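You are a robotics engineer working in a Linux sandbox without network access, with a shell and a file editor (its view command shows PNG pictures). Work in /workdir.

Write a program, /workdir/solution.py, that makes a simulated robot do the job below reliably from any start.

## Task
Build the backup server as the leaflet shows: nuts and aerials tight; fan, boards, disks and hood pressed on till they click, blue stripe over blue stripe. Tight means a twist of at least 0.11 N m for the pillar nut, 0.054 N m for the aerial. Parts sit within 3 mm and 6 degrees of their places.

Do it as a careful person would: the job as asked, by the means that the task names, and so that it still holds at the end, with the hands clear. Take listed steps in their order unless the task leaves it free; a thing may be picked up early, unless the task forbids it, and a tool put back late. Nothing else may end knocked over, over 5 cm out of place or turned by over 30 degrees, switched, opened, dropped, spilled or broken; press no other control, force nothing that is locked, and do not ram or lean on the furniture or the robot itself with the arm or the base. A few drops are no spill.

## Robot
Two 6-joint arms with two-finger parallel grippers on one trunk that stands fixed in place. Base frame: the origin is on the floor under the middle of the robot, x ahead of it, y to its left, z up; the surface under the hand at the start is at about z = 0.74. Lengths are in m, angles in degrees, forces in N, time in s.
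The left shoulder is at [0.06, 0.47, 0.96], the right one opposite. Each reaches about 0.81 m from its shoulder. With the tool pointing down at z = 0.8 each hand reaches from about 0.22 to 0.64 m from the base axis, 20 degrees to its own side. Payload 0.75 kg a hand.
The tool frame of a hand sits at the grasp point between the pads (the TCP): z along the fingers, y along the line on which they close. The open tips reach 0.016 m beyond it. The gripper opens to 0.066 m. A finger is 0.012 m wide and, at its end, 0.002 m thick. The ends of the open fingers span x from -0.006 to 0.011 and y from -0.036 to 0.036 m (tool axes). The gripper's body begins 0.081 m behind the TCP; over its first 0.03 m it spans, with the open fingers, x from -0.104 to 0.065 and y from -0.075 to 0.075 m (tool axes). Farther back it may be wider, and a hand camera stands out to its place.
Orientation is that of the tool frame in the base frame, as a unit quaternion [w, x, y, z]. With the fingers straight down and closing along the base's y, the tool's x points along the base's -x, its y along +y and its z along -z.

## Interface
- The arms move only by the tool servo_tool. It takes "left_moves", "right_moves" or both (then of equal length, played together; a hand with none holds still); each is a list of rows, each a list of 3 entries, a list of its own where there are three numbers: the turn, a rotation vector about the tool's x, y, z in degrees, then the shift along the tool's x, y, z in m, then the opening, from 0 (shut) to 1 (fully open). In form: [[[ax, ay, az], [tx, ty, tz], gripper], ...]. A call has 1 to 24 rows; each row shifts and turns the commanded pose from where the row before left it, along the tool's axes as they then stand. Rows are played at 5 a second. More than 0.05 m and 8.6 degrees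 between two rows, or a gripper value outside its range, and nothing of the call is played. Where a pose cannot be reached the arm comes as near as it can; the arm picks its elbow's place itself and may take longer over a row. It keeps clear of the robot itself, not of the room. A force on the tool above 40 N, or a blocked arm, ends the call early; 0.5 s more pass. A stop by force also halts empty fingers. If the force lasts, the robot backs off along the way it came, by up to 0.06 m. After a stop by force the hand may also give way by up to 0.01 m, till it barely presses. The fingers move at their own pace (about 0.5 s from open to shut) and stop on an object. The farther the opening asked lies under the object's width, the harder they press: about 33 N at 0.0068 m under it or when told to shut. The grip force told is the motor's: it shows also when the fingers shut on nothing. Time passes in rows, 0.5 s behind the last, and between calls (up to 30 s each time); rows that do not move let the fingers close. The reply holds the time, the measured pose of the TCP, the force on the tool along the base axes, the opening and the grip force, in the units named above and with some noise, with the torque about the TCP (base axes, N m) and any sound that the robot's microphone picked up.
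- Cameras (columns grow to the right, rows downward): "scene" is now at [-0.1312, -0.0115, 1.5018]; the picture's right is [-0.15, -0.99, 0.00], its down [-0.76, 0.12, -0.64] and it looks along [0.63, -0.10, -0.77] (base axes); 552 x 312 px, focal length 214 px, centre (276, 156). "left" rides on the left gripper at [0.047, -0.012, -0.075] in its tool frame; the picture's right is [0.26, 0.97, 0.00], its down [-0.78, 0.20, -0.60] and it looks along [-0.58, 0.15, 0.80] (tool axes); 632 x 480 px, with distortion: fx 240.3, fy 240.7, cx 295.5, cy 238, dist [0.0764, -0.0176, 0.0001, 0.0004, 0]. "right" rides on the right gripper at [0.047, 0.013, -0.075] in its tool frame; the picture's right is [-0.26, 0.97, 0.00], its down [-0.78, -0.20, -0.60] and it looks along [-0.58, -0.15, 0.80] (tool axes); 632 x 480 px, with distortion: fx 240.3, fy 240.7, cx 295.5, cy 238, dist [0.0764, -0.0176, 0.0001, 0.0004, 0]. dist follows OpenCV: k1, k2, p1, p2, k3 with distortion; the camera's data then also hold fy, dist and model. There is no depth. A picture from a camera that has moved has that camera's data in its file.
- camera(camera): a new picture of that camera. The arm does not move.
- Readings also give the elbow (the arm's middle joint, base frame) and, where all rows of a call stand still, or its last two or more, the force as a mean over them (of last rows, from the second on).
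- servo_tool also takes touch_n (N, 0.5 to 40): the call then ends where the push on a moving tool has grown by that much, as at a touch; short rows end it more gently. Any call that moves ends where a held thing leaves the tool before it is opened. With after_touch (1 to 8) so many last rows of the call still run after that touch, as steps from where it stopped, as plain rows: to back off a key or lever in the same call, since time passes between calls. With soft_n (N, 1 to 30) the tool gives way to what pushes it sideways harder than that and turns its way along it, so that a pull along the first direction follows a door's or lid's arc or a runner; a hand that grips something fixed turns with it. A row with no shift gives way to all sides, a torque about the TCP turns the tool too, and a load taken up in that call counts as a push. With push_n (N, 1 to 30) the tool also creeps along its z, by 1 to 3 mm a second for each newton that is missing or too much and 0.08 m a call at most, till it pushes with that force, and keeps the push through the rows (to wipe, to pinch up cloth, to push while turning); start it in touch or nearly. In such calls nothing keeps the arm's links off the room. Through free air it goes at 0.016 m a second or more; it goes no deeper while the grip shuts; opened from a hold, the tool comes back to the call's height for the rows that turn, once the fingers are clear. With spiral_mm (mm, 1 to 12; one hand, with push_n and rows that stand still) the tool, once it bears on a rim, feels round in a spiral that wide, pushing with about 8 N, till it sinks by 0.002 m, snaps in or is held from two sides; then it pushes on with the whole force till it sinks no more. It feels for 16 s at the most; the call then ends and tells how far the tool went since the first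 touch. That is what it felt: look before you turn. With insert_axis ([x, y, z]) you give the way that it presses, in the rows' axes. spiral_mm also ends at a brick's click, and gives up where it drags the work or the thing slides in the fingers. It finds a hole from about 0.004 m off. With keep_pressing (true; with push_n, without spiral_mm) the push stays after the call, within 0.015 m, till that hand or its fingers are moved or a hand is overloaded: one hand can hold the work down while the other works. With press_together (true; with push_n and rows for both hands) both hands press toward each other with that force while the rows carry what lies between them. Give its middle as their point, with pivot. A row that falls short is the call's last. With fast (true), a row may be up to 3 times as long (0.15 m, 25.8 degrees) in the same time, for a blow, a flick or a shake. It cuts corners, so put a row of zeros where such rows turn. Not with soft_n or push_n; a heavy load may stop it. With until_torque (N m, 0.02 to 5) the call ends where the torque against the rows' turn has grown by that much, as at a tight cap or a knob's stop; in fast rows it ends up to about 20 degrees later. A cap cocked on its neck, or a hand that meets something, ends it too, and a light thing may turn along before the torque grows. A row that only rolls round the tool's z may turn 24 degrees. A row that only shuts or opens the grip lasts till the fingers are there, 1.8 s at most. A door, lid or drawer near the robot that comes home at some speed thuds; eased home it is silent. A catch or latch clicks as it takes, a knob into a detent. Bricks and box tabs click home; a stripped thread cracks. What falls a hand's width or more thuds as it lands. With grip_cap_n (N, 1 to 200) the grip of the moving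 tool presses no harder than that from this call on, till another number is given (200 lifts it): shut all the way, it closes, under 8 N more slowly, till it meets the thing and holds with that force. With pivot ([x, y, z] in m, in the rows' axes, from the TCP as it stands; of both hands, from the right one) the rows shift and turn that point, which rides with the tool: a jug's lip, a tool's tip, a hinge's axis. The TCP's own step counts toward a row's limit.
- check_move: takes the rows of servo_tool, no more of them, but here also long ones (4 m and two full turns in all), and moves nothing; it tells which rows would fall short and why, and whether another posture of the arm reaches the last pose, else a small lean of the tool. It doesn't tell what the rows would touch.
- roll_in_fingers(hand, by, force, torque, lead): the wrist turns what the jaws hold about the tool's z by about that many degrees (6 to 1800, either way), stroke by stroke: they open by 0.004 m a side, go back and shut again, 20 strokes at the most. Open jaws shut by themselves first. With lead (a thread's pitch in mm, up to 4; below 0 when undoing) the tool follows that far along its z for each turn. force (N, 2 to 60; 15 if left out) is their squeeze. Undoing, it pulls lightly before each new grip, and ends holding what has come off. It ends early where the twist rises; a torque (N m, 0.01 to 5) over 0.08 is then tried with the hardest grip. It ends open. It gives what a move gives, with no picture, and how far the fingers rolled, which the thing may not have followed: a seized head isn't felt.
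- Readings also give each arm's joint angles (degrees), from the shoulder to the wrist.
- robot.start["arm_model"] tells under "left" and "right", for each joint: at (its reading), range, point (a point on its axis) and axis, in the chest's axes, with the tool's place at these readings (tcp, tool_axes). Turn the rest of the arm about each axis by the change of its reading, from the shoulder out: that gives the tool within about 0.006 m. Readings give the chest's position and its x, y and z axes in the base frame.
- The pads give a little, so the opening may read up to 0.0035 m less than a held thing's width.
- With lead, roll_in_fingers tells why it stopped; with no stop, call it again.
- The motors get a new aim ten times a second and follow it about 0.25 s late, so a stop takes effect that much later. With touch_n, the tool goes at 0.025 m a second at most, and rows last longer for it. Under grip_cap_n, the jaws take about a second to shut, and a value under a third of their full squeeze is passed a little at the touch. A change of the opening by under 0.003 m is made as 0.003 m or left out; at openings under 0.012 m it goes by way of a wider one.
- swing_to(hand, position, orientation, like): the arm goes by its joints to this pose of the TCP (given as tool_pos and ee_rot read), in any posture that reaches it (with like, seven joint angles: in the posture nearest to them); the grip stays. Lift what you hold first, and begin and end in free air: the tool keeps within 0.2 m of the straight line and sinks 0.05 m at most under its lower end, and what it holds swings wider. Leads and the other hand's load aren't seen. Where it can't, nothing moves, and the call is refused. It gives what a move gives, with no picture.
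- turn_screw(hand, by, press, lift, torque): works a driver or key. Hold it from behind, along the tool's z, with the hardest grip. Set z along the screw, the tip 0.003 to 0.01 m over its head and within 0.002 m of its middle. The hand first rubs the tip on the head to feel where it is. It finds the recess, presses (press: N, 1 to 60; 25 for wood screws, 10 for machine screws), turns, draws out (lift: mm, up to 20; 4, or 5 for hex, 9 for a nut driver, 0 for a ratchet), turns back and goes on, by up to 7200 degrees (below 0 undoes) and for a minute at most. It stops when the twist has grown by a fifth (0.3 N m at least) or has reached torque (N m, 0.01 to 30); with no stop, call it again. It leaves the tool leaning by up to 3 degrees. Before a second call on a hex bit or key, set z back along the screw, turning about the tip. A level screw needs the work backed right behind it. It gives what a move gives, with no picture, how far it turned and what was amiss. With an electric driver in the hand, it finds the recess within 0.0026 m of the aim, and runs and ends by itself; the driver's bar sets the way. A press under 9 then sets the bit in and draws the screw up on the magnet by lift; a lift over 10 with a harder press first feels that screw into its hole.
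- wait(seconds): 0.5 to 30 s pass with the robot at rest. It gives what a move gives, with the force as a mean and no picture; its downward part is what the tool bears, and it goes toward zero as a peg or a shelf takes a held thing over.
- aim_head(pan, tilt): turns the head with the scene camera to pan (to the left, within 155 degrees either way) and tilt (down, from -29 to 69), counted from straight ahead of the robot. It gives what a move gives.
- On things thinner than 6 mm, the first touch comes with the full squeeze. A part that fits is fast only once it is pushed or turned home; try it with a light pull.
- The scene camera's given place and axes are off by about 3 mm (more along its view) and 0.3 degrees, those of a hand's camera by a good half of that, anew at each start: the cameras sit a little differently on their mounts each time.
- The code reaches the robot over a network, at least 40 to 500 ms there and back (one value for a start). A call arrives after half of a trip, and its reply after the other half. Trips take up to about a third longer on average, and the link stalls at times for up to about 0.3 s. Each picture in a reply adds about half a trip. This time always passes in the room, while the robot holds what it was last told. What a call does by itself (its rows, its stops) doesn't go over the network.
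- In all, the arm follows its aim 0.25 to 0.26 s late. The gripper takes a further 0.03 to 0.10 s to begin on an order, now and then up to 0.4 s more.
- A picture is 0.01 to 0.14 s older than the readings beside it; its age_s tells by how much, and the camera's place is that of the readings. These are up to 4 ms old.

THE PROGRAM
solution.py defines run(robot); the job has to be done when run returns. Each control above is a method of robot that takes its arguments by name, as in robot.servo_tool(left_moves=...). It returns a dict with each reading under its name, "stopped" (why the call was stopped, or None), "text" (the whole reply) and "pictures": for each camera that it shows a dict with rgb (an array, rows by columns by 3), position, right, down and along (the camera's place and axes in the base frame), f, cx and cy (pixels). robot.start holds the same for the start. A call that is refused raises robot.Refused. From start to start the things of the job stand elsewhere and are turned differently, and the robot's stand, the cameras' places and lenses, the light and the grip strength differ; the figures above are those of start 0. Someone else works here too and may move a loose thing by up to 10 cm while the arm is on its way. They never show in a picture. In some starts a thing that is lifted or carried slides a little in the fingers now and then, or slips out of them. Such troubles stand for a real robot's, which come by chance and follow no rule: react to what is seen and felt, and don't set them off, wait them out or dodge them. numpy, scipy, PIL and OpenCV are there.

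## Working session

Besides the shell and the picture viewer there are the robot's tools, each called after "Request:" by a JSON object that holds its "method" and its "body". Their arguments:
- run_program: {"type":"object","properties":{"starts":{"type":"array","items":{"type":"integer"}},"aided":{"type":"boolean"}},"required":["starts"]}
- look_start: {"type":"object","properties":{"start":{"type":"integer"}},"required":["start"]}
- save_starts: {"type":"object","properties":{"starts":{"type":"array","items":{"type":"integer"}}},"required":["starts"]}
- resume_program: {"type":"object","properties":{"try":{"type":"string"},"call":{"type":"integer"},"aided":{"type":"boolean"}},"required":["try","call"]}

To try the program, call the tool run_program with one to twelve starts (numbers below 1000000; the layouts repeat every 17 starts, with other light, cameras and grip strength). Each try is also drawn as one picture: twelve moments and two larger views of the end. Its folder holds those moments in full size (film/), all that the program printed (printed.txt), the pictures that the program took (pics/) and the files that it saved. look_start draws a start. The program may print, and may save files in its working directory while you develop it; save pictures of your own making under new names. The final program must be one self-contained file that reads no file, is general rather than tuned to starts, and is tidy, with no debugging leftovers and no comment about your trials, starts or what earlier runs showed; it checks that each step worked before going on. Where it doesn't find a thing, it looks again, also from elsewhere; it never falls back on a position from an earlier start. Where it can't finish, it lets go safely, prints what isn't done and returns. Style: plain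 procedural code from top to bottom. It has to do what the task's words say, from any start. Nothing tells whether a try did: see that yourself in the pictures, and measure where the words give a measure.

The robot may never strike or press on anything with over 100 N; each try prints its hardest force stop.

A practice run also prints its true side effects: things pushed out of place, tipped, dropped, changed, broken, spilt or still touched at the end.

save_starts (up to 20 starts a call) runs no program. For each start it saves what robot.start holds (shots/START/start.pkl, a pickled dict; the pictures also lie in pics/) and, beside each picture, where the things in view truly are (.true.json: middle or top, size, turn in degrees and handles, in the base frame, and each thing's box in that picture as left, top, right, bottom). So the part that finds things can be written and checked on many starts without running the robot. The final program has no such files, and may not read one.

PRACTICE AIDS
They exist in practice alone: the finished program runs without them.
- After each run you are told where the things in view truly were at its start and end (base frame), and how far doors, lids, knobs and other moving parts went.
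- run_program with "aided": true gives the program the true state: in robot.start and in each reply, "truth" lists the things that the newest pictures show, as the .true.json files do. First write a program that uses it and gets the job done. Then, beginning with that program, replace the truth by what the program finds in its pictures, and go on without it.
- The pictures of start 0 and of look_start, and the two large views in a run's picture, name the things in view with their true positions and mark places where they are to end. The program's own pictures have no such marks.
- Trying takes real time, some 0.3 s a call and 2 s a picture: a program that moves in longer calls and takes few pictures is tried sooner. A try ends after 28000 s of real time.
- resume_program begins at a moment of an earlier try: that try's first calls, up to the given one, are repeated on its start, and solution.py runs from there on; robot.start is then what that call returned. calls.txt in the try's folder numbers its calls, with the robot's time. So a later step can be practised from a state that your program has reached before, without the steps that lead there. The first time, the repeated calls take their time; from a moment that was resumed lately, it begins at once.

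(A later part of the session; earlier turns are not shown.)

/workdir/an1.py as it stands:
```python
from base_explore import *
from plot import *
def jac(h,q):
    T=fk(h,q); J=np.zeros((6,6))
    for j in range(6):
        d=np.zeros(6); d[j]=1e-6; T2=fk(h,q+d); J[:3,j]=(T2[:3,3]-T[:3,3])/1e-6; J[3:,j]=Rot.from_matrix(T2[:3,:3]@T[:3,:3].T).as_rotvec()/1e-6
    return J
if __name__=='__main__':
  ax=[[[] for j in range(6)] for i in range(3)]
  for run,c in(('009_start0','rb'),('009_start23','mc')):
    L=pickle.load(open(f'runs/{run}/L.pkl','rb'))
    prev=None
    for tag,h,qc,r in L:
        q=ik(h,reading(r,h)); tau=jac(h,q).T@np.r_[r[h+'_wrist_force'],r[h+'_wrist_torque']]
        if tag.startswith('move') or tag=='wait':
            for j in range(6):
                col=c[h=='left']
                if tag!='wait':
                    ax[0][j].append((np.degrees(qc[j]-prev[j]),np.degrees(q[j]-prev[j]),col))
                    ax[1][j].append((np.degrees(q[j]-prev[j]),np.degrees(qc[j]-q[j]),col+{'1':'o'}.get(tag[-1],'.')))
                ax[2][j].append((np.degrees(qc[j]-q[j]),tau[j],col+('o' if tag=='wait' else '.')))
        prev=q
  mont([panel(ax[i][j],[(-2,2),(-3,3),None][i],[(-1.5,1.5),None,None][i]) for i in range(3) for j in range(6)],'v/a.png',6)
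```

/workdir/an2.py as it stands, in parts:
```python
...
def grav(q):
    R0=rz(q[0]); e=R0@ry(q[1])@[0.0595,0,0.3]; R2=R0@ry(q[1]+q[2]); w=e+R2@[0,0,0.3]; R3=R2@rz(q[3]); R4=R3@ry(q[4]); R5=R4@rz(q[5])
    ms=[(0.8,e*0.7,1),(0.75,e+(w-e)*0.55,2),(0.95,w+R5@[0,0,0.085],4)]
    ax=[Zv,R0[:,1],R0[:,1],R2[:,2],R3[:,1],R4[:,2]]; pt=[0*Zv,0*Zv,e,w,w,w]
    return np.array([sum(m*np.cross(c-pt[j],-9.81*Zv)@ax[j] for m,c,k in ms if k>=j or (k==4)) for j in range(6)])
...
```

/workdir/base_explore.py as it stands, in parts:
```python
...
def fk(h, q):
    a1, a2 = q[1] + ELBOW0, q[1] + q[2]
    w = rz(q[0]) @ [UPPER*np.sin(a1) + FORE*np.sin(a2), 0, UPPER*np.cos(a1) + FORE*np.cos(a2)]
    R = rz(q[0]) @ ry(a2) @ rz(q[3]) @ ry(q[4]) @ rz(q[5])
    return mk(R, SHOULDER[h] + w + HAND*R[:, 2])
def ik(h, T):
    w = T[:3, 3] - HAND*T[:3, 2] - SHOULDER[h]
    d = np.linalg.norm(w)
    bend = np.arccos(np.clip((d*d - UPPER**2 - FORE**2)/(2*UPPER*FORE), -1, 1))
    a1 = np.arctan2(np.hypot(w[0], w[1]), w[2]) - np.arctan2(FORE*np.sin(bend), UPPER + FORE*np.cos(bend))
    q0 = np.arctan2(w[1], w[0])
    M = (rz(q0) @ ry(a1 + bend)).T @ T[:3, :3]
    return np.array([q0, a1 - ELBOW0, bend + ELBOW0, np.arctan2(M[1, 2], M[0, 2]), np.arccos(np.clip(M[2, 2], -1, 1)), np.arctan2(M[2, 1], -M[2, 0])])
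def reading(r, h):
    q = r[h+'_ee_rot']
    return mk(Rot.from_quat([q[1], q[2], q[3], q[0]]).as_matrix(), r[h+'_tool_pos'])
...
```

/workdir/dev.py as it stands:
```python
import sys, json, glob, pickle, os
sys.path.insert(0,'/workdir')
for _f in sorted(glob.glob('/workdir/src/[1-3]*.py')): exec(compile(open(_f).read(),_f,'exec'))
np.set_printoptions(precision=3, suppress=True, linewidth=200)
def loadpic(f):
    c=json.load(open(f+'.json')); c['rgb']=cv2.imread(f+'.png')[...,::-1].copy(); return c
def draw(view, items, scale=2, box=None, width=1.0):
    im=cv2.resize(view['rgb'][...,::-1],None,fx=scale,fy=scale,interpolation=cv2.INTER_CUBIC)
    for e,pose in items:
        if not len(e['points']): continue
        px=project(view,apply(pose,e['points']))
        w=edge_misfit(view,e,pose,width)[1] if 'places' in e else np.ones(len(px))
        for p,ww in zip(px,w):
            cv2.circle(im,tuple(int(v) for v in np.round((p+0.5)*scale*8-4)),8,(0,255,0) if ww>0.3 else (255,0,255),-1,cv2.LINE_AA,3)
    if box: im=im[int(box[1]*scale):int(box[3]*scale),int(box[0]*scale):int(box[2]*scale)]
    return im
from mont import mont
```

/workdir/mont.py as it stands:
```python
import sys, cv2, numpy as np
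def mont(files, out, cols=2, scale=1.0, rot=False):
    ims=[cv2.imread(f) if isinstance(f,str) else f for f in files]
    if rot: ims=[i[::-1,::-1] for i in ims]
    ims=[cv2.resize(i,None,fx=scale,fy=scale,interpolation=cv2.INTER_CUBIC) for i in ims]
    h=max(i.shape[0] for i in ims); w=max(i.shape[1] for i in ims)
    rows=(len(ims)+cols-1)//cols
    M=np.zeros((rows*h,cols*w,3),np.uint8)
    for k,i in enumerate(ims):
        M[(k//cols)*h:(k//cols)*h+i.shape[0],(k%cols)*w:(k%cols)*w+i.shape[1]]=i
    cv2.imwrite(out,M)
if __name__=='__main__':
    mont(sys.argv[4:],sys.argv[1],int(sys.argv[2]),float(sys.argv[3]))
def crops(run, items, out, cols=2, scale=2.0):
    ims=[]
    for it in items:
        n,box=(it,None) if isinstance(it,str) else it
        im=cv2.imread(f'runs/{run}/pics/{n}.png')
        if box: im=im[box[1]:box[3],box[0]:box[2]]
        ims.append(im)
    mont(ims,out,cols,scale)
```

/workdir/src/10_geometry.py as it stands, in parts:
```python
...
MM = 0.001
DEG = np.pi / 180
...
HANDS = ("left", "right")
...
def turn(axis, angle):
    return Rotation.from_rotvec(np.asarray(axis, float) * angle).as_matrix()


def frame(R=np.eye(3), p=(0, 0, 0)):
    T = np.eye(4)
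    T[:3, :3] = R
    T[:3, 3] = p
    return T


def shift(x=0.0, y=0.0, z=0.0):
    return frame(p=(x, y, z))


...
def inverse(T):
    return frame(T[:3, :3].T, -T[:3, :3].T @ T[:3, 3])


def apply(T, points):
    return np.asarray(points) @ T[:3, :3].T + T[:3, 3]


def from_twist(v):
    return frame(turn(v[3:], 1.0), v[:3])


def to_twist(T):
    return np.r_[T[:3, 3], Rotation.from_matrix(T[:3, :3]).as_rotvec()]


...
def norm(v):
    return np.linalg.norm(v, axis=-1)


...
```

Request:
{"method": "run_program", "body": {"starts": [0]}}

```text
start 0: the program ran to its end; ended at 56 s after 31 calls; force stops 3, the hardest at 52 N; side effects: none; picture: runs/010_start0/film.png
truly, at the start (base frame, m): server case middle [0.513, -0.009, 0.757], turned -96.0 degrees; processor middle [0.313, -0.097, 0.764], turned -91.0 degrees; heat sink middle [0.309, 0.056, 0.753], turned -94.0 degrees; pillar nut middle [0.382, -0.076, 0.747], turned 24.0 degrees; pillar nut middle [0.234, -0.302, 0.747], turned -164.0 degrees; cooling fan middle [0.331, -0.012, 0.746], turned -92.0 degrees; memory module middle [0.359, 0.196, 0.769], turned -85.0 degrees; memory module middle [0.363, 0.153, 0.769], turned -85.0 degrees; wireless card middle [0.298, 0.17, 0.77], turned -85.0 degrees; hard disk middle [0.476, 0.206, 0.789], turned -85.0 degrees; hard disk middle [0.479, 0.162, 0.789], turned -85.0 degrees; server hood middle [0.461, -0.218, 0.792], turned -2.0 degrees; aerial middle [0.312, -0.234, 0.796], turned -91.0 degrees; aerial middle [0.311, -0.279, 0.796], turned -91.0 degrees; slotted holder middle [0.41, 0.178, 0.754], turned -85.0 degrees; peg holder middle [0.312, -0.184, 0.751], turned -91.0 degrees
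truly, at the end (base frame, m): server case middle [0.513, -0.009, 0.757], turned -96.0 degrees; processor middle [0.313, -0.097, 0.764], turned -91.0 degrees; heat sink middle [0.309, 0.056, 0.753], turned -94.0 degrees; pillar nut middle [0.382, -0.076, 0.747], turned 24.0 degrees; pillar nut middle [0.234, -0.302, 0.747], turned -164.0 degrees; cooling fan middle [0.331, -0.012, 0.746], turned -92.0 degrees; memory module middle [0.359, 0.196, 0.769], turned -85.0 degrees; memory module middle [0.363, 0.153, 0.769], turned -85.0 degrees; wireless card middle [0.298, 0.17, 0.77], turned -85.0 degrees; hard disk middle [0.476, 0.206, 0.789], turned -85.0 degrees; hard disk middle [0.479, 0.162, 0.789], turned -85.0 degrees; server hood middle [0.461, -0.218, 0.792], turned -2.0 degrees; aerial middle [0.312, -0.234, 0.796], turned -91.0 degrees; aerial middle [0.311, -0.279, 0.796], turned -91.0 degrees; webcam middle [0.375, 0.375, 0.749], turned -6.0 degrees; slotted holder middle [0.41, 0.178, 0.754], turned -85.0 degrees
press stopped in row 3 (left hand): the force on the tool passed its limit at 43 N (the readings are from after the stop); the commanded pose is now the measured one
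press stopped in row 5 (left hand): the force on the tool passed its limit at 40 N (the readings are from after the stop); the commanded pose is now the measured one
press stopped in row 3 (left hand): the force on the tool passed its limit at 52 N (the readings are from after the stop); the commanded pose is now the measured one
clock: 51.2
left_tool_pos: [0.2714, 0.2904, 0.7777]
left_ee_rot: [0.002, 0.001, 1.0, 0.0]
left_wrist_force: [0.8, -0.1, 1.6]
left_wrist_torque: [0.06, 0.06, 0.01]
left_width: 0.0017
left_grasp_force: 0.0
left_joint angles: [40.4, 13.5, 0.0, 136.7, -0.2, 29.6, 40.4]
left_elbow: [0.157, 0.3869, 1.2379]
right_tool_pos: [0.2734, -0.
[0.2712, 0.2906, 0.7775] [0.6, -0.1, 2.0]
[0.2652, 0.2963, 0.8106] [-1.1, 0.4, -2.8]
```

```bash
cd /workdir && python3 - <<'E'
from an2 import *
L=pickle.load(open('runs/010_start0/L.pkl','rb'))
for tag,h,qc,r in L:
    q=ik(h,reading(r,h)); W=np.r_[r[h+'_wrist_force'],r[h+'_wrist_torque']]
    print(tag[:3],'c',np.round(fk(h,qc)[:3,3]*1000,0),'p',np.array(r[h+'_tool_pos'])*1000,'W',W,'e',np.degrees(qc-q),'tau',jac(h,q).T@W, 'S' if r['stopped'] else '')
print(L[-3][3]['stopped'], grav(q))
E
cat runs/010_start0/calls.txt | cut -c1-200 | tail -12
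```

```text
bas c [270.00 290.00 790.00] p [270.00 290.50 790.50] W [ 1.70 -0.60  1.00 -0.03  0.03 -0.04] e [ 0.00 -0.03  0.24 -0.21 -0.60 -0.17] tau [ 0.14 -0.56 -0.92  0.08 -0.33  0.04] 
pre c [270.00 290.00 780.00] p [270.20 290.30 780.40] W [ 1.70 -0.80  2.20  0.04  0.09 -0.03] e [ 0.06 -0.04  0.23 -0.37 -0.50  0.15] tau [ 0.11 -0.84 -1.07  0.06 -0.26  0.03] 
pre c [270.00 290.00 775.00] p [269.90 290.50 774.10] W [ 0.30 -0.70  1.60  0.07  0.06  0.00] e [ 0.02 -0.29  0.20 -0.23 -0.30 -0.01] tau [-0.09 -0.48 -0.46 -0.03 -0.04  0.00] 
pre c [270.00 290.00 770.00] p [269.80 290.40 769.50] W [ 1.00 -1.20  1.00  0.03  0.06  0.00] e [ 0.04 -0.15  0.08 -0.21 -0.17 -0.01] tau [-0.07 -0.50 -0.79 -0.03 -0.24  0.00] 
pre c [270.00 290.00 765.00] p [269.60 290.70 764.20] W [ 0.20 -0.50  1.20  0.02  0.06 -0.04] e [ 0.08 -0.20  0.07 -0.41 -0.18  0.21] tau [-0.11 -0.37 -0.33  0.00 -0.04  0.04] 
pre c [270.00 290.00 760.00] p [269.20 290.70 759.60] W [-0.10 -0.70  1.40  0.03  0.04 -0.03] e [ 0.08 -0.12  0.07 -0.25 -0.35  0.08] tau [-0.19 -0.41 -0.31 -0.03 -0.02  0.03] 
pre c [270.00 290.00 755.00] p [269.20 290.90 755.50] W [ 0.30 -1.00 10.10  0.05  0.08  0.00] e [ 0.10  0.11 -0.03 -0.43 -0.40  0.27] tau [-0.16 -2.87 -1.60 -0.05 -0.07  0.00] 
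pre c [270.00 290.00 750.00] p [269.30 290.70 755.20] W [-5.50  4.70 31.80  0.17  0.20 -0.04] e [ 0.06  1.11 -0.07 -0.23 -1.28  0.04] tau [-0.04 -7.02 -0.34  0.04  1.73  0.04] 
pre c [270.00 290.00 745.00] p [269.20 290.90 755.50] W [-0.80  0.70  7.40 -0.07 -0.05  0.07] e [ 0.04  2.25 -0.16 -0.23 -2.32  0.02] tau [ 0.07 -1.90 -0.52 -0.07  0.13 -0.07] S
pre c [270.00 290.00 740.00] p [269.40 290.70 755.30] W [-5.40  6.00 22.10  0.06  0.03  0.00] e [ 0.04  3.24 -0.17 -0.23 -3.31  0.03] tau [ 0.29 -4.39  1.05  0.10  1.68  0.00] 
pre c [270.00 290.00 735.00] p [269.20 290.90 755.50] W [-1.10  0.60  7.30 -0.02 -0.05  0.07] e [-0.02  4.35 -0.25 -0.06 -4.42 -0.08] tau [-0.00 -1.81 -0.39 -0.08  0.20 -0.07] S
pre c [276.00 290.00 740.00] p [271.50 292.80 757.10] W [-2.30 -0.40 -1.80 -0.04 -0.06  0.05] e [ 0.15  3.76 -0.61 -0.00 -4.05 -0.19] tau [-0.44  0.73  0.86 -0.20  0.22 -0.05] 
pre c [264.00 290.00 740.00] p [264.80 291.70 758.80] W [ 2.70 -1.90 -2.40  0.09  0.06 -0.09] e [-0.41  3.88  0.15  0.09 -4.60 -0.84] tau [ 0.00  0.10 -1.14  0.12 -0.56  0.09] 
pre c [270.00 296.00 740.00] p [268.60 296.50 758.70] W [ 0.60 -1.90 -1.70  0.00 -0.03  0.02] e [ 0.09  3.93 -0.03  0.06 -4.48 -0.31] tau [-0.27  0.10 -0.60 -0.10 -0.36 -0.02] 
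pre c [270.00 284.00 740.00] p [269.60 287.30 760.40] W [-1.40  2.30  2.40 -0.06 -0.06 -0.08] e [-0.44  4.37 -0.44 -0.05 -4.25 -0.74] tau [ 0.15 -0.24  0.80  0.14  0.43  0.08] 
pre c [270.00 290.00 740.00] p [270.50 288.10 760.10] W [ 1.10 -2.30 -1.00  0.03  0.07  0.06] e [ 0.24  4.01  0.31 -0.03 -4.48 -0.08] tau [-0.22 -0.12 -0.89 -0.15 -0.39 -0.06] 
pre c [270.00 290.00 740.00] p [270.90 289.60 760.10] W [ 2.30 -0.60  0.00  0.07  0.01 -0.13] e [-0.17  4.07  0.17  0.34 -4.42 -1.64] tau [ 0.16 -0.37 -0.95  0.23 -0.38  0.13] 
pre c [270.00 290.00 740.00] p [270.20 290.70 759.60] W [ 1.70 -1.30 -1.60  0.00  0.01  0.03] e [-0.11  4.04  0.02 -0.08 -4.38 -0.02] tau [ 0.06  0.02 -0.79 -0.02 -0.42 -0.03] 
pre c [270.00 290.00 740.00] p [271.30 291.10 758.50] W [ 2.90 -1.40 -2.40  0.03  0.06 -0.05] e [-0.34  3.67  0.52  0.73 -5.01 -1.36] tau [ 0.17  0.10 -1.08  0.12 -0.54  0.05] 
pre c [270.00 290.00 740.00] p [266.80 290.80 760.90] W [-2.30  1.60  1.20  0.02 -0.06  0.01] e [ 0.40  4.49 -0.52 -0.74 -4.30  0.92] tau [-0.07  0.19  1.12 -0.00  0.53 -0.01] 
pre c [270.00 290.00 740.00] p [270.00 292.30 761.00] W [ 0.40  1.50  0.60  0.03  0.07 -0.06] e [-0.37  4.46 -0.39  0.55 -4.18 -1.09] tau [ 0.33  0.04  0.32  0.17  0.22  0.06] 
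pre c [270.00 290.00 740.00] p [269.00 289.00 758.20] W [ 3.60 -3.50 -2.20  0.07  0.06  0.03] e [ 0.36  3.74  0.20 -0.99 -4.43  1.15] tau [-0.05 -0.31 -1.98 -0.07 -0.90 -0.03] 
pre c [270.00 290.00 740.00] p [267.50 293.90 758.80] W [-1.20  1.90 -1.70 -0.05  0.00 -0.02] e [-0.23  4.12 -0.50 -0.15 -4.43 -0.33] tau [ 0.16  0.86  1.19  0.06  0.39  0.02] 
pre c [270.00 290.00 730.00] p [268.60 292.90 755.30] W [-8.40  7.90 26.20 -0.01  0.05  0.00] e [-0.24  5.50 -0.61 -0.09 -5.38 -0.39] tau [ 0.16 -4.78  2.20  0.03  2.38  0.00] 
pre c [270.00 290.00 720.00] p [268.40 292.90 755.60] W [-0.80  1.50  7.60  0.00 -0.02  0.04] e [-0.15  7.72 -0.86 -0.29 -7.42 -0.11] tau [ 0.21 -1.77 -0.22  0.02  0.32 -0.04] S
pre c [270.00 290.00 800.00] p [265.10 296.60 830.70] W [-0.50  0.40 -2.70 -0.05 -0.07 -0.02] e [-0.19  6.02  0.54 -0.39 -7.84  0.10] tau [-0.02  0.72  0.71  0.02  0.03  0.02] 
tou c [270.00 290.00 740.00] p [271.40 290.40 777.70] W [ 0.80 -0.10  1.60  0.06  0.06  0.01] e [-0.14  7.79  0.00 -0.30 -7.62  0.00] tau [ 0.13 -0.48 -0.46  0.04 -0.05 -0.01] 
sti c [270.00 290.00 740.00] p [271.20 290.60 777.50] W [ 0.60 -0.10  2.00  0.03  0.05  0.00] e [-0.15  7.79 -0.06 -0.30 -7.55 -0.00] tau [ 0.09 -0.59 -0.48  0.03 -0.05  0.00] 
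up c [270.00 290.00 740.00] p [265.20 296.30 810.60] W [-1.10  0.40 -2.80 -0.01 -0.04  0.04] e [-0.21 14.51  0.19 -0.31 -16.07 -0.08] tau [-0.07  0.88  0.93 -0.07  0.17 -0.04] 
None [ 0.00  4.47  2.38 -0.00 -0.02  0.00]
20 34.5 s servo_tool
21 36.4 s servo_tool
22 38.1 s servo_tool
23 40.0 s servo_tool
24 41.6 s servo_tool
25 43.5 s servo_tool
26 44.7 s servo_tool
27 48.0 s servo_tool
28 51.2 s servo_tool
29 52.7 s servo_tool
30 55.0 s servo_tool
31 56.2 s swing_to
```

```bash
cd /workdir && cat > src/15_kinematics.py <<'E'


# ---------------------------------------------------------------- the arm's build

SHOULDERS = {"left": np.array([0.06, 0.47, 0.96]), "right": np.array([0.06, -0.47, 0.96])}
JOINT_SIGNS = {"left": np.array([-1, 1, 1, -1, 1, -1]), "right": np.ones(6)}
JOINT_AXES = (Z, Y, Y, Z, Y, Z)
LINKS = ((0, 0, 0), (0, 0, 0), (0.0595, 0, 0.3), (0, 0, 0.3), (0, 0, 0), (0, 0, 0))
UPPER_ARM, ELBOW_OFFSET, FOREARM, HAND_LENGTH = np.hypot(0.0595, 0.3), np.arctan2(0.0595, 0.3), 0.3, 0.1998
JOINT_LOW = np.array([-150, -70, 36, -100, 12, -166]) * DEG
JOINT_HIGH = np.array([150, 66, 160, 100, 120, 166]) * DEG
STIFFNESS = np.array([43, 265, 227, 10, 45, 10.4])
DOWN = np.diag([-1.0, 1, -1])


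def joint_frames(hand, joints):
    frames = [frame(p=SHOULDERS[hand])]
    for axis, link, angle in zip(JOINT_AXES, LINKS, joints):
        frames.append(frames[-1] @ frame(turn(axis, angle), link))
    return frames[1:]


def tool_pose(hand, joints):
    return joint_frames(hand, joints)[-1] @ shift(z=HAND_LENGTH)


def jacobian(hand, joints):
    """Shift and turn of the TCP (base axes) for a turn of each joint."""
    frames = joint_frames(hand, joints)
    tcp = apply(frames[-1], HAND_LENGTH * Z)
    axes = np.array([T[:3, :3] @ axis for T, axis in zip(frames, JOINT_AXES)])
    return np.r_[np.cross(axes, tcp - [T[:3, 3] for T in frames]).T, axes.T]


def joints_for(hand, pose):
    """Joint angles for one pose of the tool or for an array of poses."""
    wrist = pose[..., :3, 3] - HAND_LENGTH * pose[..., :3, 2] - SHOULDERS[hand]
    bend = np.arccos(np.clip((norm(wrist) ** 2 - UPPER_ARM ** 2 - FOREARM ** 2) / (2 * UPPER_ARM * FOREARM), -1, 1))
    upper = (np.arctan2(norm(wrist[..., :2]), wrist[..., 2])
             - np.arctan2(FOREARM * np.sin(bend), UPPER_ARM + FOREARM * np.cos(bend)))
    waist = np.arctan2(wrist[..., 1], wrist[..., 0])
    rest = np.swapaxes(turn(Z, waist) @ turn(Y, upper + bend), -1, -2) @ pose[..., :3, :3]
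    return np.stack([waist, upper - ELBOW_OFFSET, bend + ELBOW_OFFSET, np.arctan2(rest[..., 1, 2], rest[..., 0, 2]),
                     np.arccos(np.clip(rest[..., 2, 2], -1, 1)), np.arctan2(rest[..., 2, 1], -rest[..., 2, 0])], -1)


def joint_room(joints):
    """How far the joint nearest to a limit is from it; below zero, the posture is out of reach."""
    return np.minimum(joints - JOINT_LOW, JOINT_HIGH - joints).min(-1)
E
python3 - <<'E'
import re
s=open('/workdir/src/10_geometry.py').read()
s=s.replace('''    return Rotation.from_rotvec(np.asarray(axis, float) * angle).as_matrix()
''','''    """The rotation about a unit axis; an array of angles gives an array of rotations."""
    cross = np.array([[0, -axis[2], axis[1]], [axis[2], 0, -axis[0]], [-axis[1], axis[0], 0]])
    angle = np.asarray(angle)[..., None, None]
    return np.eye(3) + np.sin(angle) * cross + (1 - np.cos(angle)) * (cross @ cross)
''').replace('''    T = np.eye(4)
    T[:3, :3] = R
    T[:3, 3] = p
    return T
''','''    T = np.tile(np.eye(4), np.broadcast_shapes(np.shape(R)[:-2], np.shape(p)[:-1]) + (1, 1))
    T[..., :3, :3] = R
    T[..., :3, 3] = p
    return T
''').replace("return frame(turn(v[3:], 1.0), v[:3])","return frame(Rotation.from_rotvec(v[..., 3:]).as_matrix(), v[..., :3])")
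open('/workdir/src/10_geometry.py','w').write(s)
s=open('/workdir/calib.py').read()
s=re.sub(r"turn\((\[[^\]]*\]),1\)",r"Rotation.from_rotvec(\1).as_matrix()",s)
open('/workdir/calib.py','w').write(s)
E
cat > src/40_arms.py <<'E'


# ---------------------------------------------------------------- moving the arms

# The joints sag under gravity and have a dead band, so each aim is set beyond its goal by both.
SAG = np.array([[0, 0, 0], [-3.0, -2.0, -1.0], [0, -1.9, -1.1], [0, 0, -6.0], [0, 0, -3.0], [0, 0, 0]]) * DEG
DEAD_BAND = np.array([0.34, 0.35, 0.2, 0.22, 0.12, 0.36]) * DEG
BAND_PER_SAG = np.array([0, 0.4, 0.3, 0, 0, 0])
FULL_WIDTH = 0.066

ARMS = {}
SESSION = {}


class Trouble(Exception):
    """A step did not go as it should."""


def take_readings(reply):
    for hand in HANDS:
        joints = np.delete(reply[hand + "_joint angles"], 2) * DEG * JOINT_SIGNS[hand]
        slope = jacobian(hand, joints)[:3] * 0.035 * DEG
        gap = reply[hand + "_tool_pos"] - tool_pose(hand, joints)[:3, 3]
        joints += slope.T @ np.linalg.solve(slope @ slope.T + (0.08 * MM) ** 2 * np.eye(3), gap) * 0.035 * DEG
        ARMS[hand].update(joints=joints, width=reply[hand + "_width"], squeeze=reply[hand + "_grasp_force"],
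                          force=np.array(reply[hand + "_wrist_force"]), torque=np.array(reply[hand + "_wrist_torque"]))
    SESSION["text"] = reply.get("text", "")
    return reply


def sag(hand, joints):
    frames = joint_frames(hand, joints)
    elbow, wrist, tcp = frames[2][:3, 3], frames[3][:3, 3], apply(frames[5], HAND_LENGTH * Z)
    links = np.array([elbow - SHOULDERS[hand], wrist - elbow, tcp - wrist])
    axes = np.array([T[:3, :3] @ axis for T, axis in zip(frames, JOINT_AXES)])
    return (SAG * (axes @ np.cross(links, -Z).T)).sum(1)


def lead(hand, joints, ways):
    """How far each aim must lie beyond its joint to move it this way (-1 or 1), or to leave it at rest (0)."""
    droop = sag(hand, joints)
    low, high = ARMS[hand]["slack"] + droop + np.outer((-1, 1), DEAD_BAND + BAND_PER_SAG * np.abs(droop))
    return (high + low) / 2 + ways * np.maximum(high - low, 0) / 2


def send(hand, aims, width=None, **options):
    """Leads the hand through these joint aims. Gives the reason if it was stopped on the way."""
    arm = ARMS[hand]
    arm["opening"] = arm["opening"] if width is None else float(np.clip(width / FULL_WIDTH, 0, 1))
    rows, last = [], arm["aim"]
    for aim in aims:
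        whole = to_twist(inverse(tool_pose(hand, last)) @ tool_pose(hand, aim))
        count = 1 + int(max(norm(whole[:3]) / 0.045, norm(whole[3:]) / (8 * DEG), np.abs(aim - last).max() / (9 * DEG)))
        poses = [tool_pose(hand, joints) for joints in np.linspace(last, aim, count + 1)]
        steps = [to_twist(inverse(a) @ b) for a, b in zip(poses, poses[1:])]
        rows += [[(step[3:] / DEG).tolist(), step[:3].tolist(), arm["opening"]] for step in steps]
        last = aim
    for first in range(0, len(rows), 24):
        reply = take_readings(SESSION["robot"].servo_tool(**{hand + "_moves": rows[first:first + 24]}, **options))
        if reply["stopped"]:
            arm["aim"] = arm["joints"]
            return reply["stopped"]
    arm["aim"] = last
    return None


def glide(hand, goal, rows, push=np.zeros(6), width=None):
    """Moves straight to these joint readings, at the end pushing with this wrench if something is in the way."""
    arm = ARMS[hand]
    start = arm["joints"]
    effect = norm(jacobian(hand, start).T * (1, 1, 1, 0.07, 0.07, 0.07))
    ways = np.sign(goal - start) * (np.abs(goal - start) * effect > 0.08 * MM)
    ahead = lead(hand, goal, ways)
    shares = np.sin(np.linspace(0, np.pi / 2, rows + 1)[1:])
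    aims = [start + (goal - start) * share + ahead for share in shares]
    aims += [aims[-1] + jacobian(hand, goal).T @ push / STIFFNESS * share for share in (0.4, 0.8, 1, 1)[:4 if push.any() else 2]]
    return send(hand, aims, width), ways


def settle(hand, goal, tolerance=0.3 * MM, tries=8):
    """Brings the joint readings to the goal in free air, and learns the dead bands as it goes."""
    arm = ARMS[hand]
    for _ in range(tries):
        start = arm["joints"]
        gap = norm(jacobian(hand, start) @ (goal - start) * (1, 1, 1, 0.07, 0.07, 0.07))
        if gap < tolerance:
            return True
        stopped, ways = glide(hand, goal, 2 + int(min(gap / (4 * MM), 6)))
        if stopped:
            raise Trouble("the " + hand + " hand met something")
        short = np.clip(goal - arm["joints"], -0.4 * DEG, 0.4 * DEG)
        stuck = (arm["joints"] - start) * ways < 0.25 * np.abs(goal - start)
        arm["slack"] += np.where([ways < 0, ways > 0], 0.7 * short + stuck * ways * 0.1 * DEAD_BAND, 0)
    return False


def swing(hand, joints):
    """A free move after which the aim is known exactly."""
    pose = tool_pose(hand, joints)
    x, y, z, w = Rotation.from_matrix(pose[:3, :3]).as_quat()
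    like = np.insert(joints * JOINT_SIGNS[hand] / DEG, 2, 0)
    reply = take_readings(SESSION["robot"].swing_to(hand=hand, position=pose[:3, 3].tolist(), orientation=[w, x, y, z],
                                                    like=like.tolist()))
    ARMS[hand]["aim"] = ARMS[hand]["joints"] if reply["stopped"] else joints


def wake_arms(robot):
    SESSION.update(robot=robot)
    for hand in HANDS:
        ARMS[hand] = dict(opening=1.0, slack=np.zeros((2, 6)))
    take_readings(robot.start)
    for hand in HANDS:
        swing(hand, ARMS[hand]["joints"])
E
cat > build.py <<'E'
import sys,glob
parts=[open(f).read() for f in sorted(glob.glob('/workdir/src/*.py'))]
for f in sys.argv[1:]: parts.append('\n\n'+open(f).read())
open('/workdir/solution.py','w').write(''.join(parts))
compile(''.join(parts),'solution.py','exec')
E
mkdir -p exp && cat > exp/t_ctl.py <<'E'
import pickle
def run(robot):
    wake_arms(robot)
    rng=np.random.default_rng(5); L=[]
    _send=send
    def logged(hand,aims,width=None,**o):
        q0=ARMS[hand]['joints']; r=_send(hand,aims,width,**o); L.append((tag[0],hand,q0,ARMS[hand]['aim'],ARMS[hand]['joints'],goal[0],ARMS[hand]['slack'].copy(),r)); return r
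    globals()['send']=logged
    tag=['']; goal=[None]
    for h,o,sg in (('right','left',1),('left','right',-1)):
        swing(o,joints_for(o,frame(DOWN,[0.28,0.40*sg,1.05])))
        n=0
        while n<9:
            R=turn(Z,rng.uniform(-3,3))@turn(Y,rng.choice([0,0,1])*rng.uniform(-.5,.5))@DOWN
            p=np.array([rng.uniform(.25,.58),-sg*rng.uniform(-.05,.3),rng.uniform(0.90,0.91)])
            if p[1]>-0.05 and p[1]<0.08: p[2]-=0.05
            T=frame(R,p); q=joints_for(h,T); q2=joints_for(h,shift(z=-.012)@T); q1=joints_for(h,shift(z=.03)@T)
            if min(joint_room(q),joint_room(q2),joint_room(q1))<0: continue
            n+=1; tag[0]='far'; goal[0]=q1
            up=joints_for(h,shift(z=.06)@tool_pose(h,ARMS[h]['joints']))
            send(h,[(ARMS[h]['aim']+q1)/2-[0,.15,0,0,0,0],q1+lead(h,q1,np.zeros(6))])
            tag[0]='settle'; goal[0]=q; settle(h,q)
            q=joints_for(h,shift(*rng.normal(0,.001,2),-.003)@T); tag[0]='settle2'; goal[0]=q; settle(h,q)
            q=joints_for(h,shift(z=-.003)@tool_pose(h,q)); tag[0]='down3'; goal[0]=q; glide(h,q,3)
            q=joints_for(h,shift(z=-.006)@tool_pose(h,q)); tag[0]='down6'; goal[0]=q; glide(h,q,4)
            tag[0]='up'; goal[0]=q1; glide(h,q1,4)
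    pickle.dump(L,open('L.pkl','wb'))
E
python3 build.py exp/t_ctl.py
```

```text
(no output)
```

Request:
{"method": "run_program", "body": {"starts": [1,24]}}

```text
start 1: the program ran to its end; ended at 606 s after 359 calls; force stops 0; side effects: none; picture: runs/011_start1/film.png
truly, at the start (base frame, m): server case middle [0.557, -0.016, 0.757], turned -83.0 degrees; processor middle [0.338, -0.078, 0.764], turned -98.0 degrees; heat sink middle [0.387, 0.008, 0.753], turned -95.0 degrees; pillar nut middle [0.323, -0.147, 0.761], turned 60.0 degrees; pillar nut middle [0.353, -0.249, 0.747], turned -175.0 degrees; cooling fan middle [0.372, 0.125, 0.746], turned -19.0 degrees; memory module middle [0.462, 0.257, 0.769], turned -95.0 degrees; memory module middle [0.458, 0.213, 0.769], turned -95.0 degrees; wireless card middle [0.397, 0.241, 0.77], turned -95.0 degrees; hard disk middle [0.578, 0.247, 0.789], turned -95.0 degrees; hard disk middle [0.575, 0.203, 0.789], turned -95.0 degrees; server hood middle [0.524, -0.247, 0.792], turned 2.0 degrees; aerial middle [0.319, -0.214, 0.796], turned -98.0 degrees; aerial middle [0.312, -0.258, 0.796], turned -98.0 degrees; peg holder middle [0.326, -0.164, 0.751], turned -98.0 degrees; slotted holder middle [0.509, 0.231, 0.754], turned -95.0 degrees
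truly, at the end (base frame, m): server case middle [0.557, -0.016, 0.757], turned -83.0 degrees; processor middle [0.338, -0.078, 0.764], turned -98.0 degrees; heat sink middle [0.387, 0.008, 0.753], turned -95.0 degrees; pillar nut middle [0.323, -0.147, 0.761], turned 60.0 degrees; pillar nut middle [0.353, -0.249, 0.747], turned -175.0 degrees; cooling fan middle [0.372, 0.125, 0.746], turned -19.0 degrees; memory module middle [0.462, 0.257, 0.769], turned -95.0 degrees; memory module middle [0.458, 0.213, 0.769], turned -95.0 degrees; wireless card middle [0.397, 0.241, 0.77], turned -95.0 degrees; hard disk middle [0.578, 0.247, 0.789], turned -95.0 degrees; hard disk middle [0.575, 0.203, 0.789], turned -95.0 degrees; server hood middle [0.524, -0.247, 0.792], turned 2.0 degrees; aerial middle [0.319, -0.214, 0.796], turned -98.0 degrees; aerial middle [0.312, -0.258, 0.796], turned -98.0 degrees; slotted holder middle [0.509, 0.231, 0.754], turned -95.0 degrees; webcam middle [0.425, 0.375, 0.749], turned -6.0 degrees
truly, parts that move: brown pizza box left front ear turns from 90 (shut) to 0 (open) degrees: -0 at the start, -0 to -0 on the way, -0 at the end

start 24: the program ran to its end; ended at 562 s after 351 calls; force stops 0; side effects: none; picture: runs/011_start24/film.png
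truly, at the start (base frame, m): server case middle [0.562, 0.002, 0.757], turned -85.0 degrees; processor middle [0.317, -0.055, 0.764], turned -82.0 degrees; heat sink middle [0.334, 0.054, 0.753], turned 38.0 degrees; pillar nut middle [0.342, -0.137, 0.761], turned -24.0 degrees; pillar nut middle [0.391, -0.328, 0.747], turned -117.0 degrees; cooling fan middle [0.318, 0.191, 0.746], turned -98.0 degrees; memory module middle [0.461, 0.222, 0.769], turned -87.0 degrees; memory module middle [0.463, 0.178, 0.769], turned -87.0 degrees; wireless card middle [0.399, 0.196, 0.77], turned -87.0 degrees; hard disk middle [0.578, 0.228, 0.789], turned -87.0 degrees; hard disk middle [0.58, 0.184, 0.789], turned -87.0 degrees; server hood middle [0.543, -0.24, 0.792], turned 6.0 degrees; aerial middle [0.335, -0.19, 0.796], turned -82.0 degrees; aerial middle [0.341, -0.235, 0.796], turned -82.0 degrees; peg holder middle [0.329, -0.141, 0.751], turned -82.0 degrees; slotted holder middle [0.512, 0.202, 0.754], turned -87.0 degrees
truly, at the end (base frame, m): server case middle [0.562, 0.002, 0.757], turned -85.0 degrees; processor middle [0.317, -0.055, 0.764], turned -82.0 degrees; heat sink middle [0.334, 0.054, 0.753], turned 38.0 degrees; pillar nut middle [0.342, -0.137, 0.761], turned -24.0 degrees; pillar nut middle [0.391, -0.328, 0.747], turned -117.0 degrees; cooling fan middle [0.318, 0.191, 0.746], turned -98.0 degrees; memory module middle [0.461, 0.222, 0.769], turned -87.0 degrees; memory module middle [0.463, 0.178, 0.769], turned -87.0 degrees; wireless card middle [0.399, 0.196, 0.77], turned -87.0 degrees; hard disk middle [0.578, 0.228, 0.789], turned -87.0 degrees; hard disk middle [0.58, 0.184, 0.789], turned -87.0 degrees; server hood middle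 [0.543, -0.24, 0.792], turned 6.0 degrees; aerial middle [0.335, -0.19, 0.796], turned -82.0 degrees; aerial middle [0.341, -0.235, 0.796], turned -82.0 degrees; slotted holder middle [0.512, 0.202, 0.754], turned -87.0 degrees; webcam middle [0.425, 0.375, 0.749], turned -6.0 degrees
truly, parts that move: brown pizza box left front ear turns from 90 (shut) to 0 (open) degrees: -0 at the start, -0 to -0 on the way, -0 at the end
```

```bash
cd /workdir && cat > full.py <<'E'
from dev import *
for _f in sorted(glob.glob('/workdir/src/[4-9]*.py')): exec(compile(open(_f).read(),_f,'exec'))
from plot import panel
E
python3 - <<'E'
from full import *
np.set_printoptions(precision=2,suppress=True,linewidth=220,formatter={'float':lambda x:'%5.2f'%x})
L=pickle.load(open('runs/011_start1/L.pkl','rb'))
for tag,h,q0,aim,q,goal,slack,r in L[:62]:
    print(tag.ljust(7),'want',(goal-q0)/DEG,'miss',(q-goal)/DEG,'e',(aim-q)/DEG,jacobian(h,q)[:3]@(q-goal)*1000)
print(slack/DEG)
E
```

```text
far     want [ 7.74 32.44 -39.96 -0.10  5.73 -96.72] miss [-0.23 -1.40  1.68 -0.00 -0.67  0.42] e [ 0.23 -0.03 -2.25  0.00  0.67 -0.42] [ 1.01 -2.93  5.22]
settle  want [ 0.23  2.20  2.52  0.00 -4.33 -0.42] miss [ 0.01  0.42  0.12  0.02  0.16 -0.08] e [ 0.33 -0.93 -0.32 -0.02 -0.28 -0.28] [-1.10 -1.54 -4.83]
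settle  want [-0.01 -0.42 -0.12 -0.02 -0.16  0.08] miss [-0.14 -0.38  0.02  0.10 -0.53 -0.08] e [-0.20 -1.97 -0.96 -0.10  0.30  0.44] [ 2.19  1.58  3.78]
settle  want [ 0.14  0.38 -0.02 -0.10  0.53  0.08] miss [ 0.09 -0.50  0.51 -0.09 -0.53  0.12] e [ 0.24 -0.29 -1.46 -0.13  0.65  0.33] [-0.20  0.88  2.35]
settle  want [-0.09  0.50 -0.51  0.09  0.53 -0.12] miss [ 0.09 -0.30  0.49  0.01 -0.25  0.12] e [-0.33 -0.17 -1.75  0.21  0.66 -0.43] [-1.11 -0.05  0.45]
settle  want [-0.09  0.30 -0.49 -0.01  0.25 -0.12] miss [-0.17 -0.16  0.12 -0.01 -0.04 -0.18] e [-0.17 -0.10 -1.68  0.04  0.63 -0.25] [ 1.47 -0.91  0.97]
settle  want [ 0.17  0.16 -0.12  0.01  0.04  0.18] miss [-0.06 -0.14  0.11 -0.01 -0.17 -0.18] e [ 0.33 -0.01 -1.75  0.04  0.79  0.55] [ 0.75  0.04  0.79]
settle  want [ 0.06  0.14 -0.11  0.01  0.17  0.18] miss [ 0.06  0.54 -0.78 -0.00  0.75  0.12] e [ 0.25 -0.57 -0.96  0.03  0.00  0.41] [-0.73 -0.14 -1.42]
settle  want [-0.06 -0.54  0.78  0.00 -0.75 -0.12] miss [ 0.00  0.54 -0.49  0.01  0.54  0.12] e [-0.22 -2.62  0.21  0.02 -0.50 -0.42] [-0.51 -0.76 -2.82]
settle2 want [ 0.01 -0.75  1.48 -0.01 -1.32 -0.11] miss [-0.01  0.02  0.01  0.21  0.12 -0.19] e [ 0.04 -2.41 -0.01 -0.18 -0.36 -0.23] [-0.76 -0.16 -0.24]
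settle2 want [ 0.01 -0.02 -0.01 -0.21 -0.12  0.19] miss [-0.03 -0.22 -0.47 -0.20 -0.19  0.31] e [ 0.30 -2.19 -0.99  0.04 -0.13  0.13] [ 2.32  2.11  4.72]
settle2 want [ 0.03  0.22  0.47  0.20  0.19 -0.31] miss [ 0.06  0.17  0.34  0.10  0.42 -0.19] e [ 0.27 -0.47 -0.35  0.12  0.05 -0.10] [-2.37 -2.36 -3.39]
settle2 want [-0.06 -0.17 -0.34 -0.10 -0.42  0.19] miss [ 0.03  0.16 -0.66  0.09  0.13 -0.19] e [-0.26 -2.41 -0.51 -0.11 -0.31  0.41] [ 0.42  2.05  1.88]
settle2 want [-0.03 -0.16  0.66 -0.09 -0.13  0.19] miss [-0.01 -0.22  0.24 -0.09 -0.47 -0.19] e [-0.24 -2.17 -0.49 -0.02  0.20  0.58] [ 0.85  0.74  0.99]
settle2 want [ 0.01  0.22 -0.24  0.09  0.47  0.19] miss [ 0.03  0.04 -0.08  0.09  0.42  0.01] e [-0.01 -0.45 -0.81  0.06 -0.23  0.55] [-1.09 -0.75  0.07]
settle2 want [-0.03 -0.04  0.08 -0.09 -0.42 -0.01] miss [-0.02 -0.15  0.13 -0.09 -0.08  0.01] e [-0.22 -2.10 -0.55  0.05  0.03  0.19] [ 0.44 -0.26  0.78]
settle2 want [ 0.02  0.15 -0.13  0.09  0.08 -0.01] miss [-0.01  0.30 -0.38  0.11  0.34  0.01] e [ 0.29 -0.74 -0.46 -0.03 -0.36  0.19] [-0.34 -0.04 -1.06]
down3   want [ 0.01 -0.16  0.69 -0.11 -0.79 -0.01] miss [ 0.00  0.16 -0.36 -0.18  0.27  0.01] e [ 0.29 -2.30 -0.15  0.20 -0.41  0.19] [ 0.65 -0.07  0.30]
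down6   want [-0.00  0.14  0.95  0.18 -1.15 -0.01] miss [ 0.03 -0.15  0.52 -0.21 -0.47  0.01] e [-0.00 -0.50 -1.03  0.22  0.33  0.19] [ 0.20 -0.48 -1.20]
up      want [-0.04 -0.87 -6.61  0.21  7.58 -0.02] miss [-0.03  0.71 -0.89 -0.20  0.56  0.02] e [-0.20 -2.85  0.31  0.21 -0.69  0.18] [ 0.98 -0.24 -2.55]
far     want [-9.10 -17.07 36.07 -17.32 -44.04 -99.45] miss [ 0.16  0.77 -0.99  0.21  0.23  0.65] e [-0.13 -2.07  0.38 -0.44 -0.60 -0.45] [ 0.37  3.66 -2.17]
settle  want [-0.16  1.63  2.77 -1.61 -4.21  1.27] miss [ 0.06 -0.10 -0.14  0.32 -0.08  0.03] e [-0.29 -0.50 -0.41 -0.53 -0.28  0.52] [-0.39  1.69  1.76]
settle  want [-0.06  0.10  0.14 -0.32  0.08 -0.03] miss [-0.00 -0.03  0.52 -0.38 -0.80  0.03] e [-0.26 -0.51 -0.97 -0.05  0.47  0.16] [ 0.08 -0.14 -1.65]
settle  want [ 0.00  0.03 -0.52  0.38  0.80 -0.03] miss [-0.03 -0.05  0.53 -0.49 -0.19  0.43] e [ 0.04 -0.47 -1.21  0.29  0.00 -0.24] [-0.30 -2.32 -2.26]
settle  want [ 0.03  0.05 -0.53  0.49  0.19 -0.43] miss [ 0.02 -0.05  0.27 -0.07  0.03  0.33] e [ 0.27 -0.40 -1.20  0.15 -0.15 -0.49] [-0.84 -1.10 -1.17]
settle  want [-0.02  0.05 -0.27  0.07 -0.03 -0.33] miss [-0.04  0.08 -0.17  0.41  0.00 -0.67] e [-0.23 -0.46 -0.95 -0.29 -0.13  0.24] [-0.01  0.77 -0.04]
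settle  want [ 0.04 -0.08  0.17 -0.41 -0.00  0.67] miss [ 0.07  0.08 -0.23  0.12  0.23  0.13] e [ 0.21 -2.09 -0.50 -0.28 -0.37  0.40] [-0.37  0.71  0.24]
settle  want [-0.07 -0.08  0.23 -0.12 -0.23 -0.13] miss [ 0.06 -0.03 -0.21 -0.18  0.05  0.13] e [-0.30 -2.08 -0.34 -0.07 -0.18 -0.28] [ 0.54  0.93  1.64]
settle  want [-0.06  0.03  0.21  0.18 -0.05 -0.13] miss [ 0.07  0.07 -0.02 -0.28  0.04  0.13] e [-0.38 -0.50 -0.37  0.14 -0.19 -0.41] [-0.06  0.02 -0.46]
settle2 want [-0.19  0.41 -0.25  0.27 -0.28 -0.19] miss [-0.17 -0.08  0.06  0.23  0.07 -0.31] e [-0.22 -0.41 -1.06 -0.17 -0.26 -0.09] [ 0.65 -1.30  0.15]
settle2 want [ 0.17  0.08 -0.06 -0.23 -0.07  0.31] miss [ 0.04  0.01 -0.16  0.03  0.16 -0.01] e [ 0.19 -0.44 -0.88 -0.15 -0.40  0.45] [-0.06  0.48  0.65]
settle2 want [-0.04 -0.01  0.16 -0.03 -0.16  0.01] miss [ 0.02  0.02 -0.18  0.23 -0.05 -0.01] e [-0.30 -2.11 -0.19 -0.37 -0.32  0.14] [ 0.02  1.27  0.86]
settle2 want [-0.02 -0.02  0.18 -0.23  0.05  0.01] miss [-0.11  0.02  0.13 -0.28 -0.25 -0.11] e [-0.18 -2.16 -0.36 -0.05  0.09  0.24] [ 1.20 -0.92 -0.54]
settle2 want [ 0.11 -0.02 -0.13  0.28  0.25  0.11] miss [ 0.04 -0.07  0.12 -0.27  0.04  0.59] e [ 0.17 -2.12 -1.05  0.17 -0.01 -0.15] [-0.18 -0.54  0.07]
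settle2 want [-0.04  0.07 -0.12  0.27 -0.04 -0.59] miss [ 0.01  0.04 -0.05  0.43 -0.14 -0.21] e [-0.22 -0.48 -0.99 -0.32 -0.19  0.02] [-0.58  1.08 -0.23]
settle2 want [-0.01 -0.04  0.05 -0.43  0.14  0.21] miss [-0.01 -0.04  0.04 -0.48 -0.02  0.39] e [-0.21 -2.10 -0.36  0.33  0.02 -0.23] [ 0.94 -0.67  0.52]
settle2 want [ 0.01  0.04 -0.04  0.48  0.02 -0.39] miss [ 0.03 -0.07  0.06 -0.17 -0.03  0.39] e [ 0.15 -0.40 -1.06  0.16 -0.08 -0.47] [ 0.04 -0.01  0.56]
down3   want [-0.03  0.34  0.08  0.01 -0.35 -0.19] miss [ 0.05  0.11  0.09 -0.01 -0.16 -0.21] e [-0.26 -0.50 -0.43  0.06 -0.07 -0.14] [-0.56  0.28 -1.47]
down6   want [-0.05  0.43  0.17 -0.30 -0.59  0.61] miss [ 0.00  0.08  0.04 -0.01 -0.21 -0.21] e [-0.21 -0.46 -0.38  0.06 -0.03  0.10] [ 0.03  0.31 -0.77]
up      want [ 0.13 -3.76 -1.95  1.88  5.54 -2.25] miss [-0.20 -0.01 -0.04  0.03 -0.04 -0.25] e [ 0.36 -2.09 -1.04  0.01  0.05 -0.10] [ 1.64 -1.10  0.35]
far     want [ 2.09 -33.73 36.57 17.50 21.90 275.87] miss [-0.10  0.94 -0.88  0.20  0.08 -0.37] e [ 0.07 -1.63  0.27  0.08  0.03  0.14] [ 2.51  3.40 -1.62]
settle  want [ 0.10  1.55  3.99 -0.20 -5.69  0.37] miss [ 0.05  0.31 -0.72  0.38  0.49 -0.17] e [ 0.10 -0.37  0.45 -0.10 -0.50  0.06] [ 0.17  2.74  1.39]
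settle  want [-0.05 -0.31  0.72 -0.38 -0.49  0.17] miss [ 0.09 -0.01 -0.04  0.09 -0.11  0.23] e [-0.30 -1.33  0.05 -0.00 -0.18 -0.23] [-0.30  1.02  0.26]
settle  want [-0.09  0.01  0.04 -0.09  0.11 -0.23] miss [ 0.02  0.01 -0.01  0.31  0.20  0.13] e [-0.33 -0.81  0.05 -0.28  0.04 -0.48] [-1.26  0.12 -0.02]
settle  want [-0.02 -0.01  0.01 -0.31 -0.20 -0.13] miss [-0.07  0.00 -0.02  0.01 -0.21 -0.17] e [-0.25 -0.81 -0.41 -0.22 -0.00 -0.28] [ 0.84  0.41  0.08]
settle  want [ 0.07 -0.00  0.02 -0.01  0.21  0.17] miss [-0.09  0.01  0.08  0.10  0.09 -0.17] e [ 0.21 -0.81 -0.03 -0.12  0.01  0.01] [-0.28 -0.78 -0.42]
settle  want [ 0.09 -0.01 -0.08 -0.10 -0.09  0.17] miss [-0.06 -0.02 -0.51 -0.18  0.01 -0.17] e [ 0.28 -0.78 -0.41 -0.04 -0.08  0.16] [ 2.55  1.82  2.47]
settle  want [ 0.06  0.02  0.51  0.18 -0.01  0.17] miss [-0.03  0.10 -0.06 -0.01  0.07 -0.17] e [ 0.29 -0.37  0.05  0.19 -0.09  0.32] [ 0.18 -0.09 -0.32]
settle  want [ 0.03 -0.10  0.06  0.01 -0.07  0.17] miss [ 0.00  0.11  0.21  0.10 -0.19 -0.17] e [ 0.28 -1.44 -0.18 -0.05  0.12  0.47] [-0.67 -0.36 -1.62]
settle2 want [ 0.19 -0.03  0.34 -0.10 -0.44  0.36] miss [-0.15 -0.00 -0.22  0.12  0.32 -0.36] e [ 0.43 -1.44  0.11 -0.21 -0.27  0.81] [ 0.58 -0.15  1.04]
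settle2 want [ 0.15  0.00  0.22 -0.12 -0.32  0.36] miss [-0.12 -0.03  0.17  0.08 -0.07  0.14] e [ 0.54 -0.86 -0.13 -0.28 -0.09  0.60] [-0.06 -0.90 -0.59]
settle2 want [ 0.12  0.03 -0.17 -0.08  0.07 -0.14] miss [ 0.05 -0.03  0.05  0.12  0.11 -0.06] e [ 0.49 -0.31 -0.68 -0.37 -0.07 -0.27] [-0.93 -0.15 -0.08]
settle2 want [-0.05  0.03 -0.05 -0.12 -0.11  0.06] miss [-0.20  0.06  0.01 -0.41 -0.11  0.04] e [-0.07 -0.34 -0.68  0.05 -0.00  0.13] [ 2.12 -1.25 -0.39]
settle2 want [ 0.20 -0.06 -0.01  0.41  0.11 -0.04] miss [-0.07 -0.06  0.01  0.31  0.10  0.04] e [ 0.57 -1.38 -0.39 -0.12 -0.14  0.13] [-0.65  0.04  0.30]
settle2 want [ 0.07  0.06 -0.01 -0.31 -0.10 -0.04] miss [-0.03 -0.05 -0.01  0.28 -0.05  0.04] e [ 0.58 -0.27 -0.66 -0.36 -0.02  0.13] [-0.34  0.64  0.39]
settle2 want [ 0.03  0.05  0.01 -0.28  0.05 -0.04] miss [ 0.09  0.19 -0.04 -0.11 -0.09  0.04] e [ 0.47 -0.44 -0.03 -0.19  0.04  0.13] [ 0.03  0.47 -0.97]
settle2 want [-0.09 -0.19  0.04  0.11  0.09 -0.04] miss [ 0.06  0.13 -0.00 -0.13 -0.11  0.04] e [-0.19 -1.53 -0.02  0.10  0.09  0.13] [ 0.20  0.18 -0.81]
down3   want [-0.06  0.15  0.28  0.13 -0.45 -0.04] miss [-0.07 -0.07 -0.03  0.01  0.10  0.04] e [-0.10 -0.32  0.01  0.07 -0.09  0.13] [ 0.28 -0.31  0.56]
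down6   want [ 0.07  0.65  0.57 -0.01 -1.22 -0.04] miss [ 0.01  0.01 -0.31  0.20  0.35  0.04] e [ 0.50 -0.40  0.29 -0.27 -0.35  0.13] [-0.09  0.92  1.34]
up      want [-0.19 -3.45 -4.16 -0.20  7.56 -0.23] miss [-0.14  0.04 -0.32  0.08  0.26 -0.37] e [-0.03 -1.51 -0.38 -0.30 -0.21  0.08] [ 0.97  0.31  1.31]
far     want [ 7.96  7.31 -8.66 -0.08  1.37 -198.33] miss [-0.43 -0.87  0.27 -0.00  0.37  0.43] e [ 0.59 -0.18 -0.65 -0.07 -0.34 -0.25] [ 1.38 -3.53  4.58]
settle  want [ 0.43  3.16  2.71  0.00 -5.64 -0.43] miss [-0.03 -0.28 -0.20 -0.00  0.32 -0.27] e [ 0.53 -0.17  0.16 -0.07 -0.32 -0.02] [ 0.29  0.16  2.87]
[[ 0.17 -0.03  0.18 -0.00  0.12  0.07]
 [ 0.16 -0.26  0.12 -0.14 -0.06  0.28]]
```

```bash
cd /workdir && cat > exp/t_ctl2.py <<'E'
import pickle
def run(robot):
    wake_arms(robot)
    L=[]; h='left'
    for p in ([0.36,0.15,0.92],[0.42,0.04,0.88]):
        q=joints_for(h,frame(turn(Z,-0.7)@DOWN,p)); swing(h,q)
        for j,st,n in ((4,0.08,14),(5,0.15,12),(2,0.12,14),(0,0.05,16)):
            for s in (1,-1):
                for k in range(n):
                    q=q+np.eye(6)[j]*s*st*DEG
                    send(h,[q,q,q]); L.append((j,q,ARMS[h]['joints'],ARMS[h]['force'],ARMS[h]['torque']))
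    pickle.dump(L,open('L.pkl','wb'))
E
python3 build.py exp/t_ctl2.py
```

```text
(no output)
```

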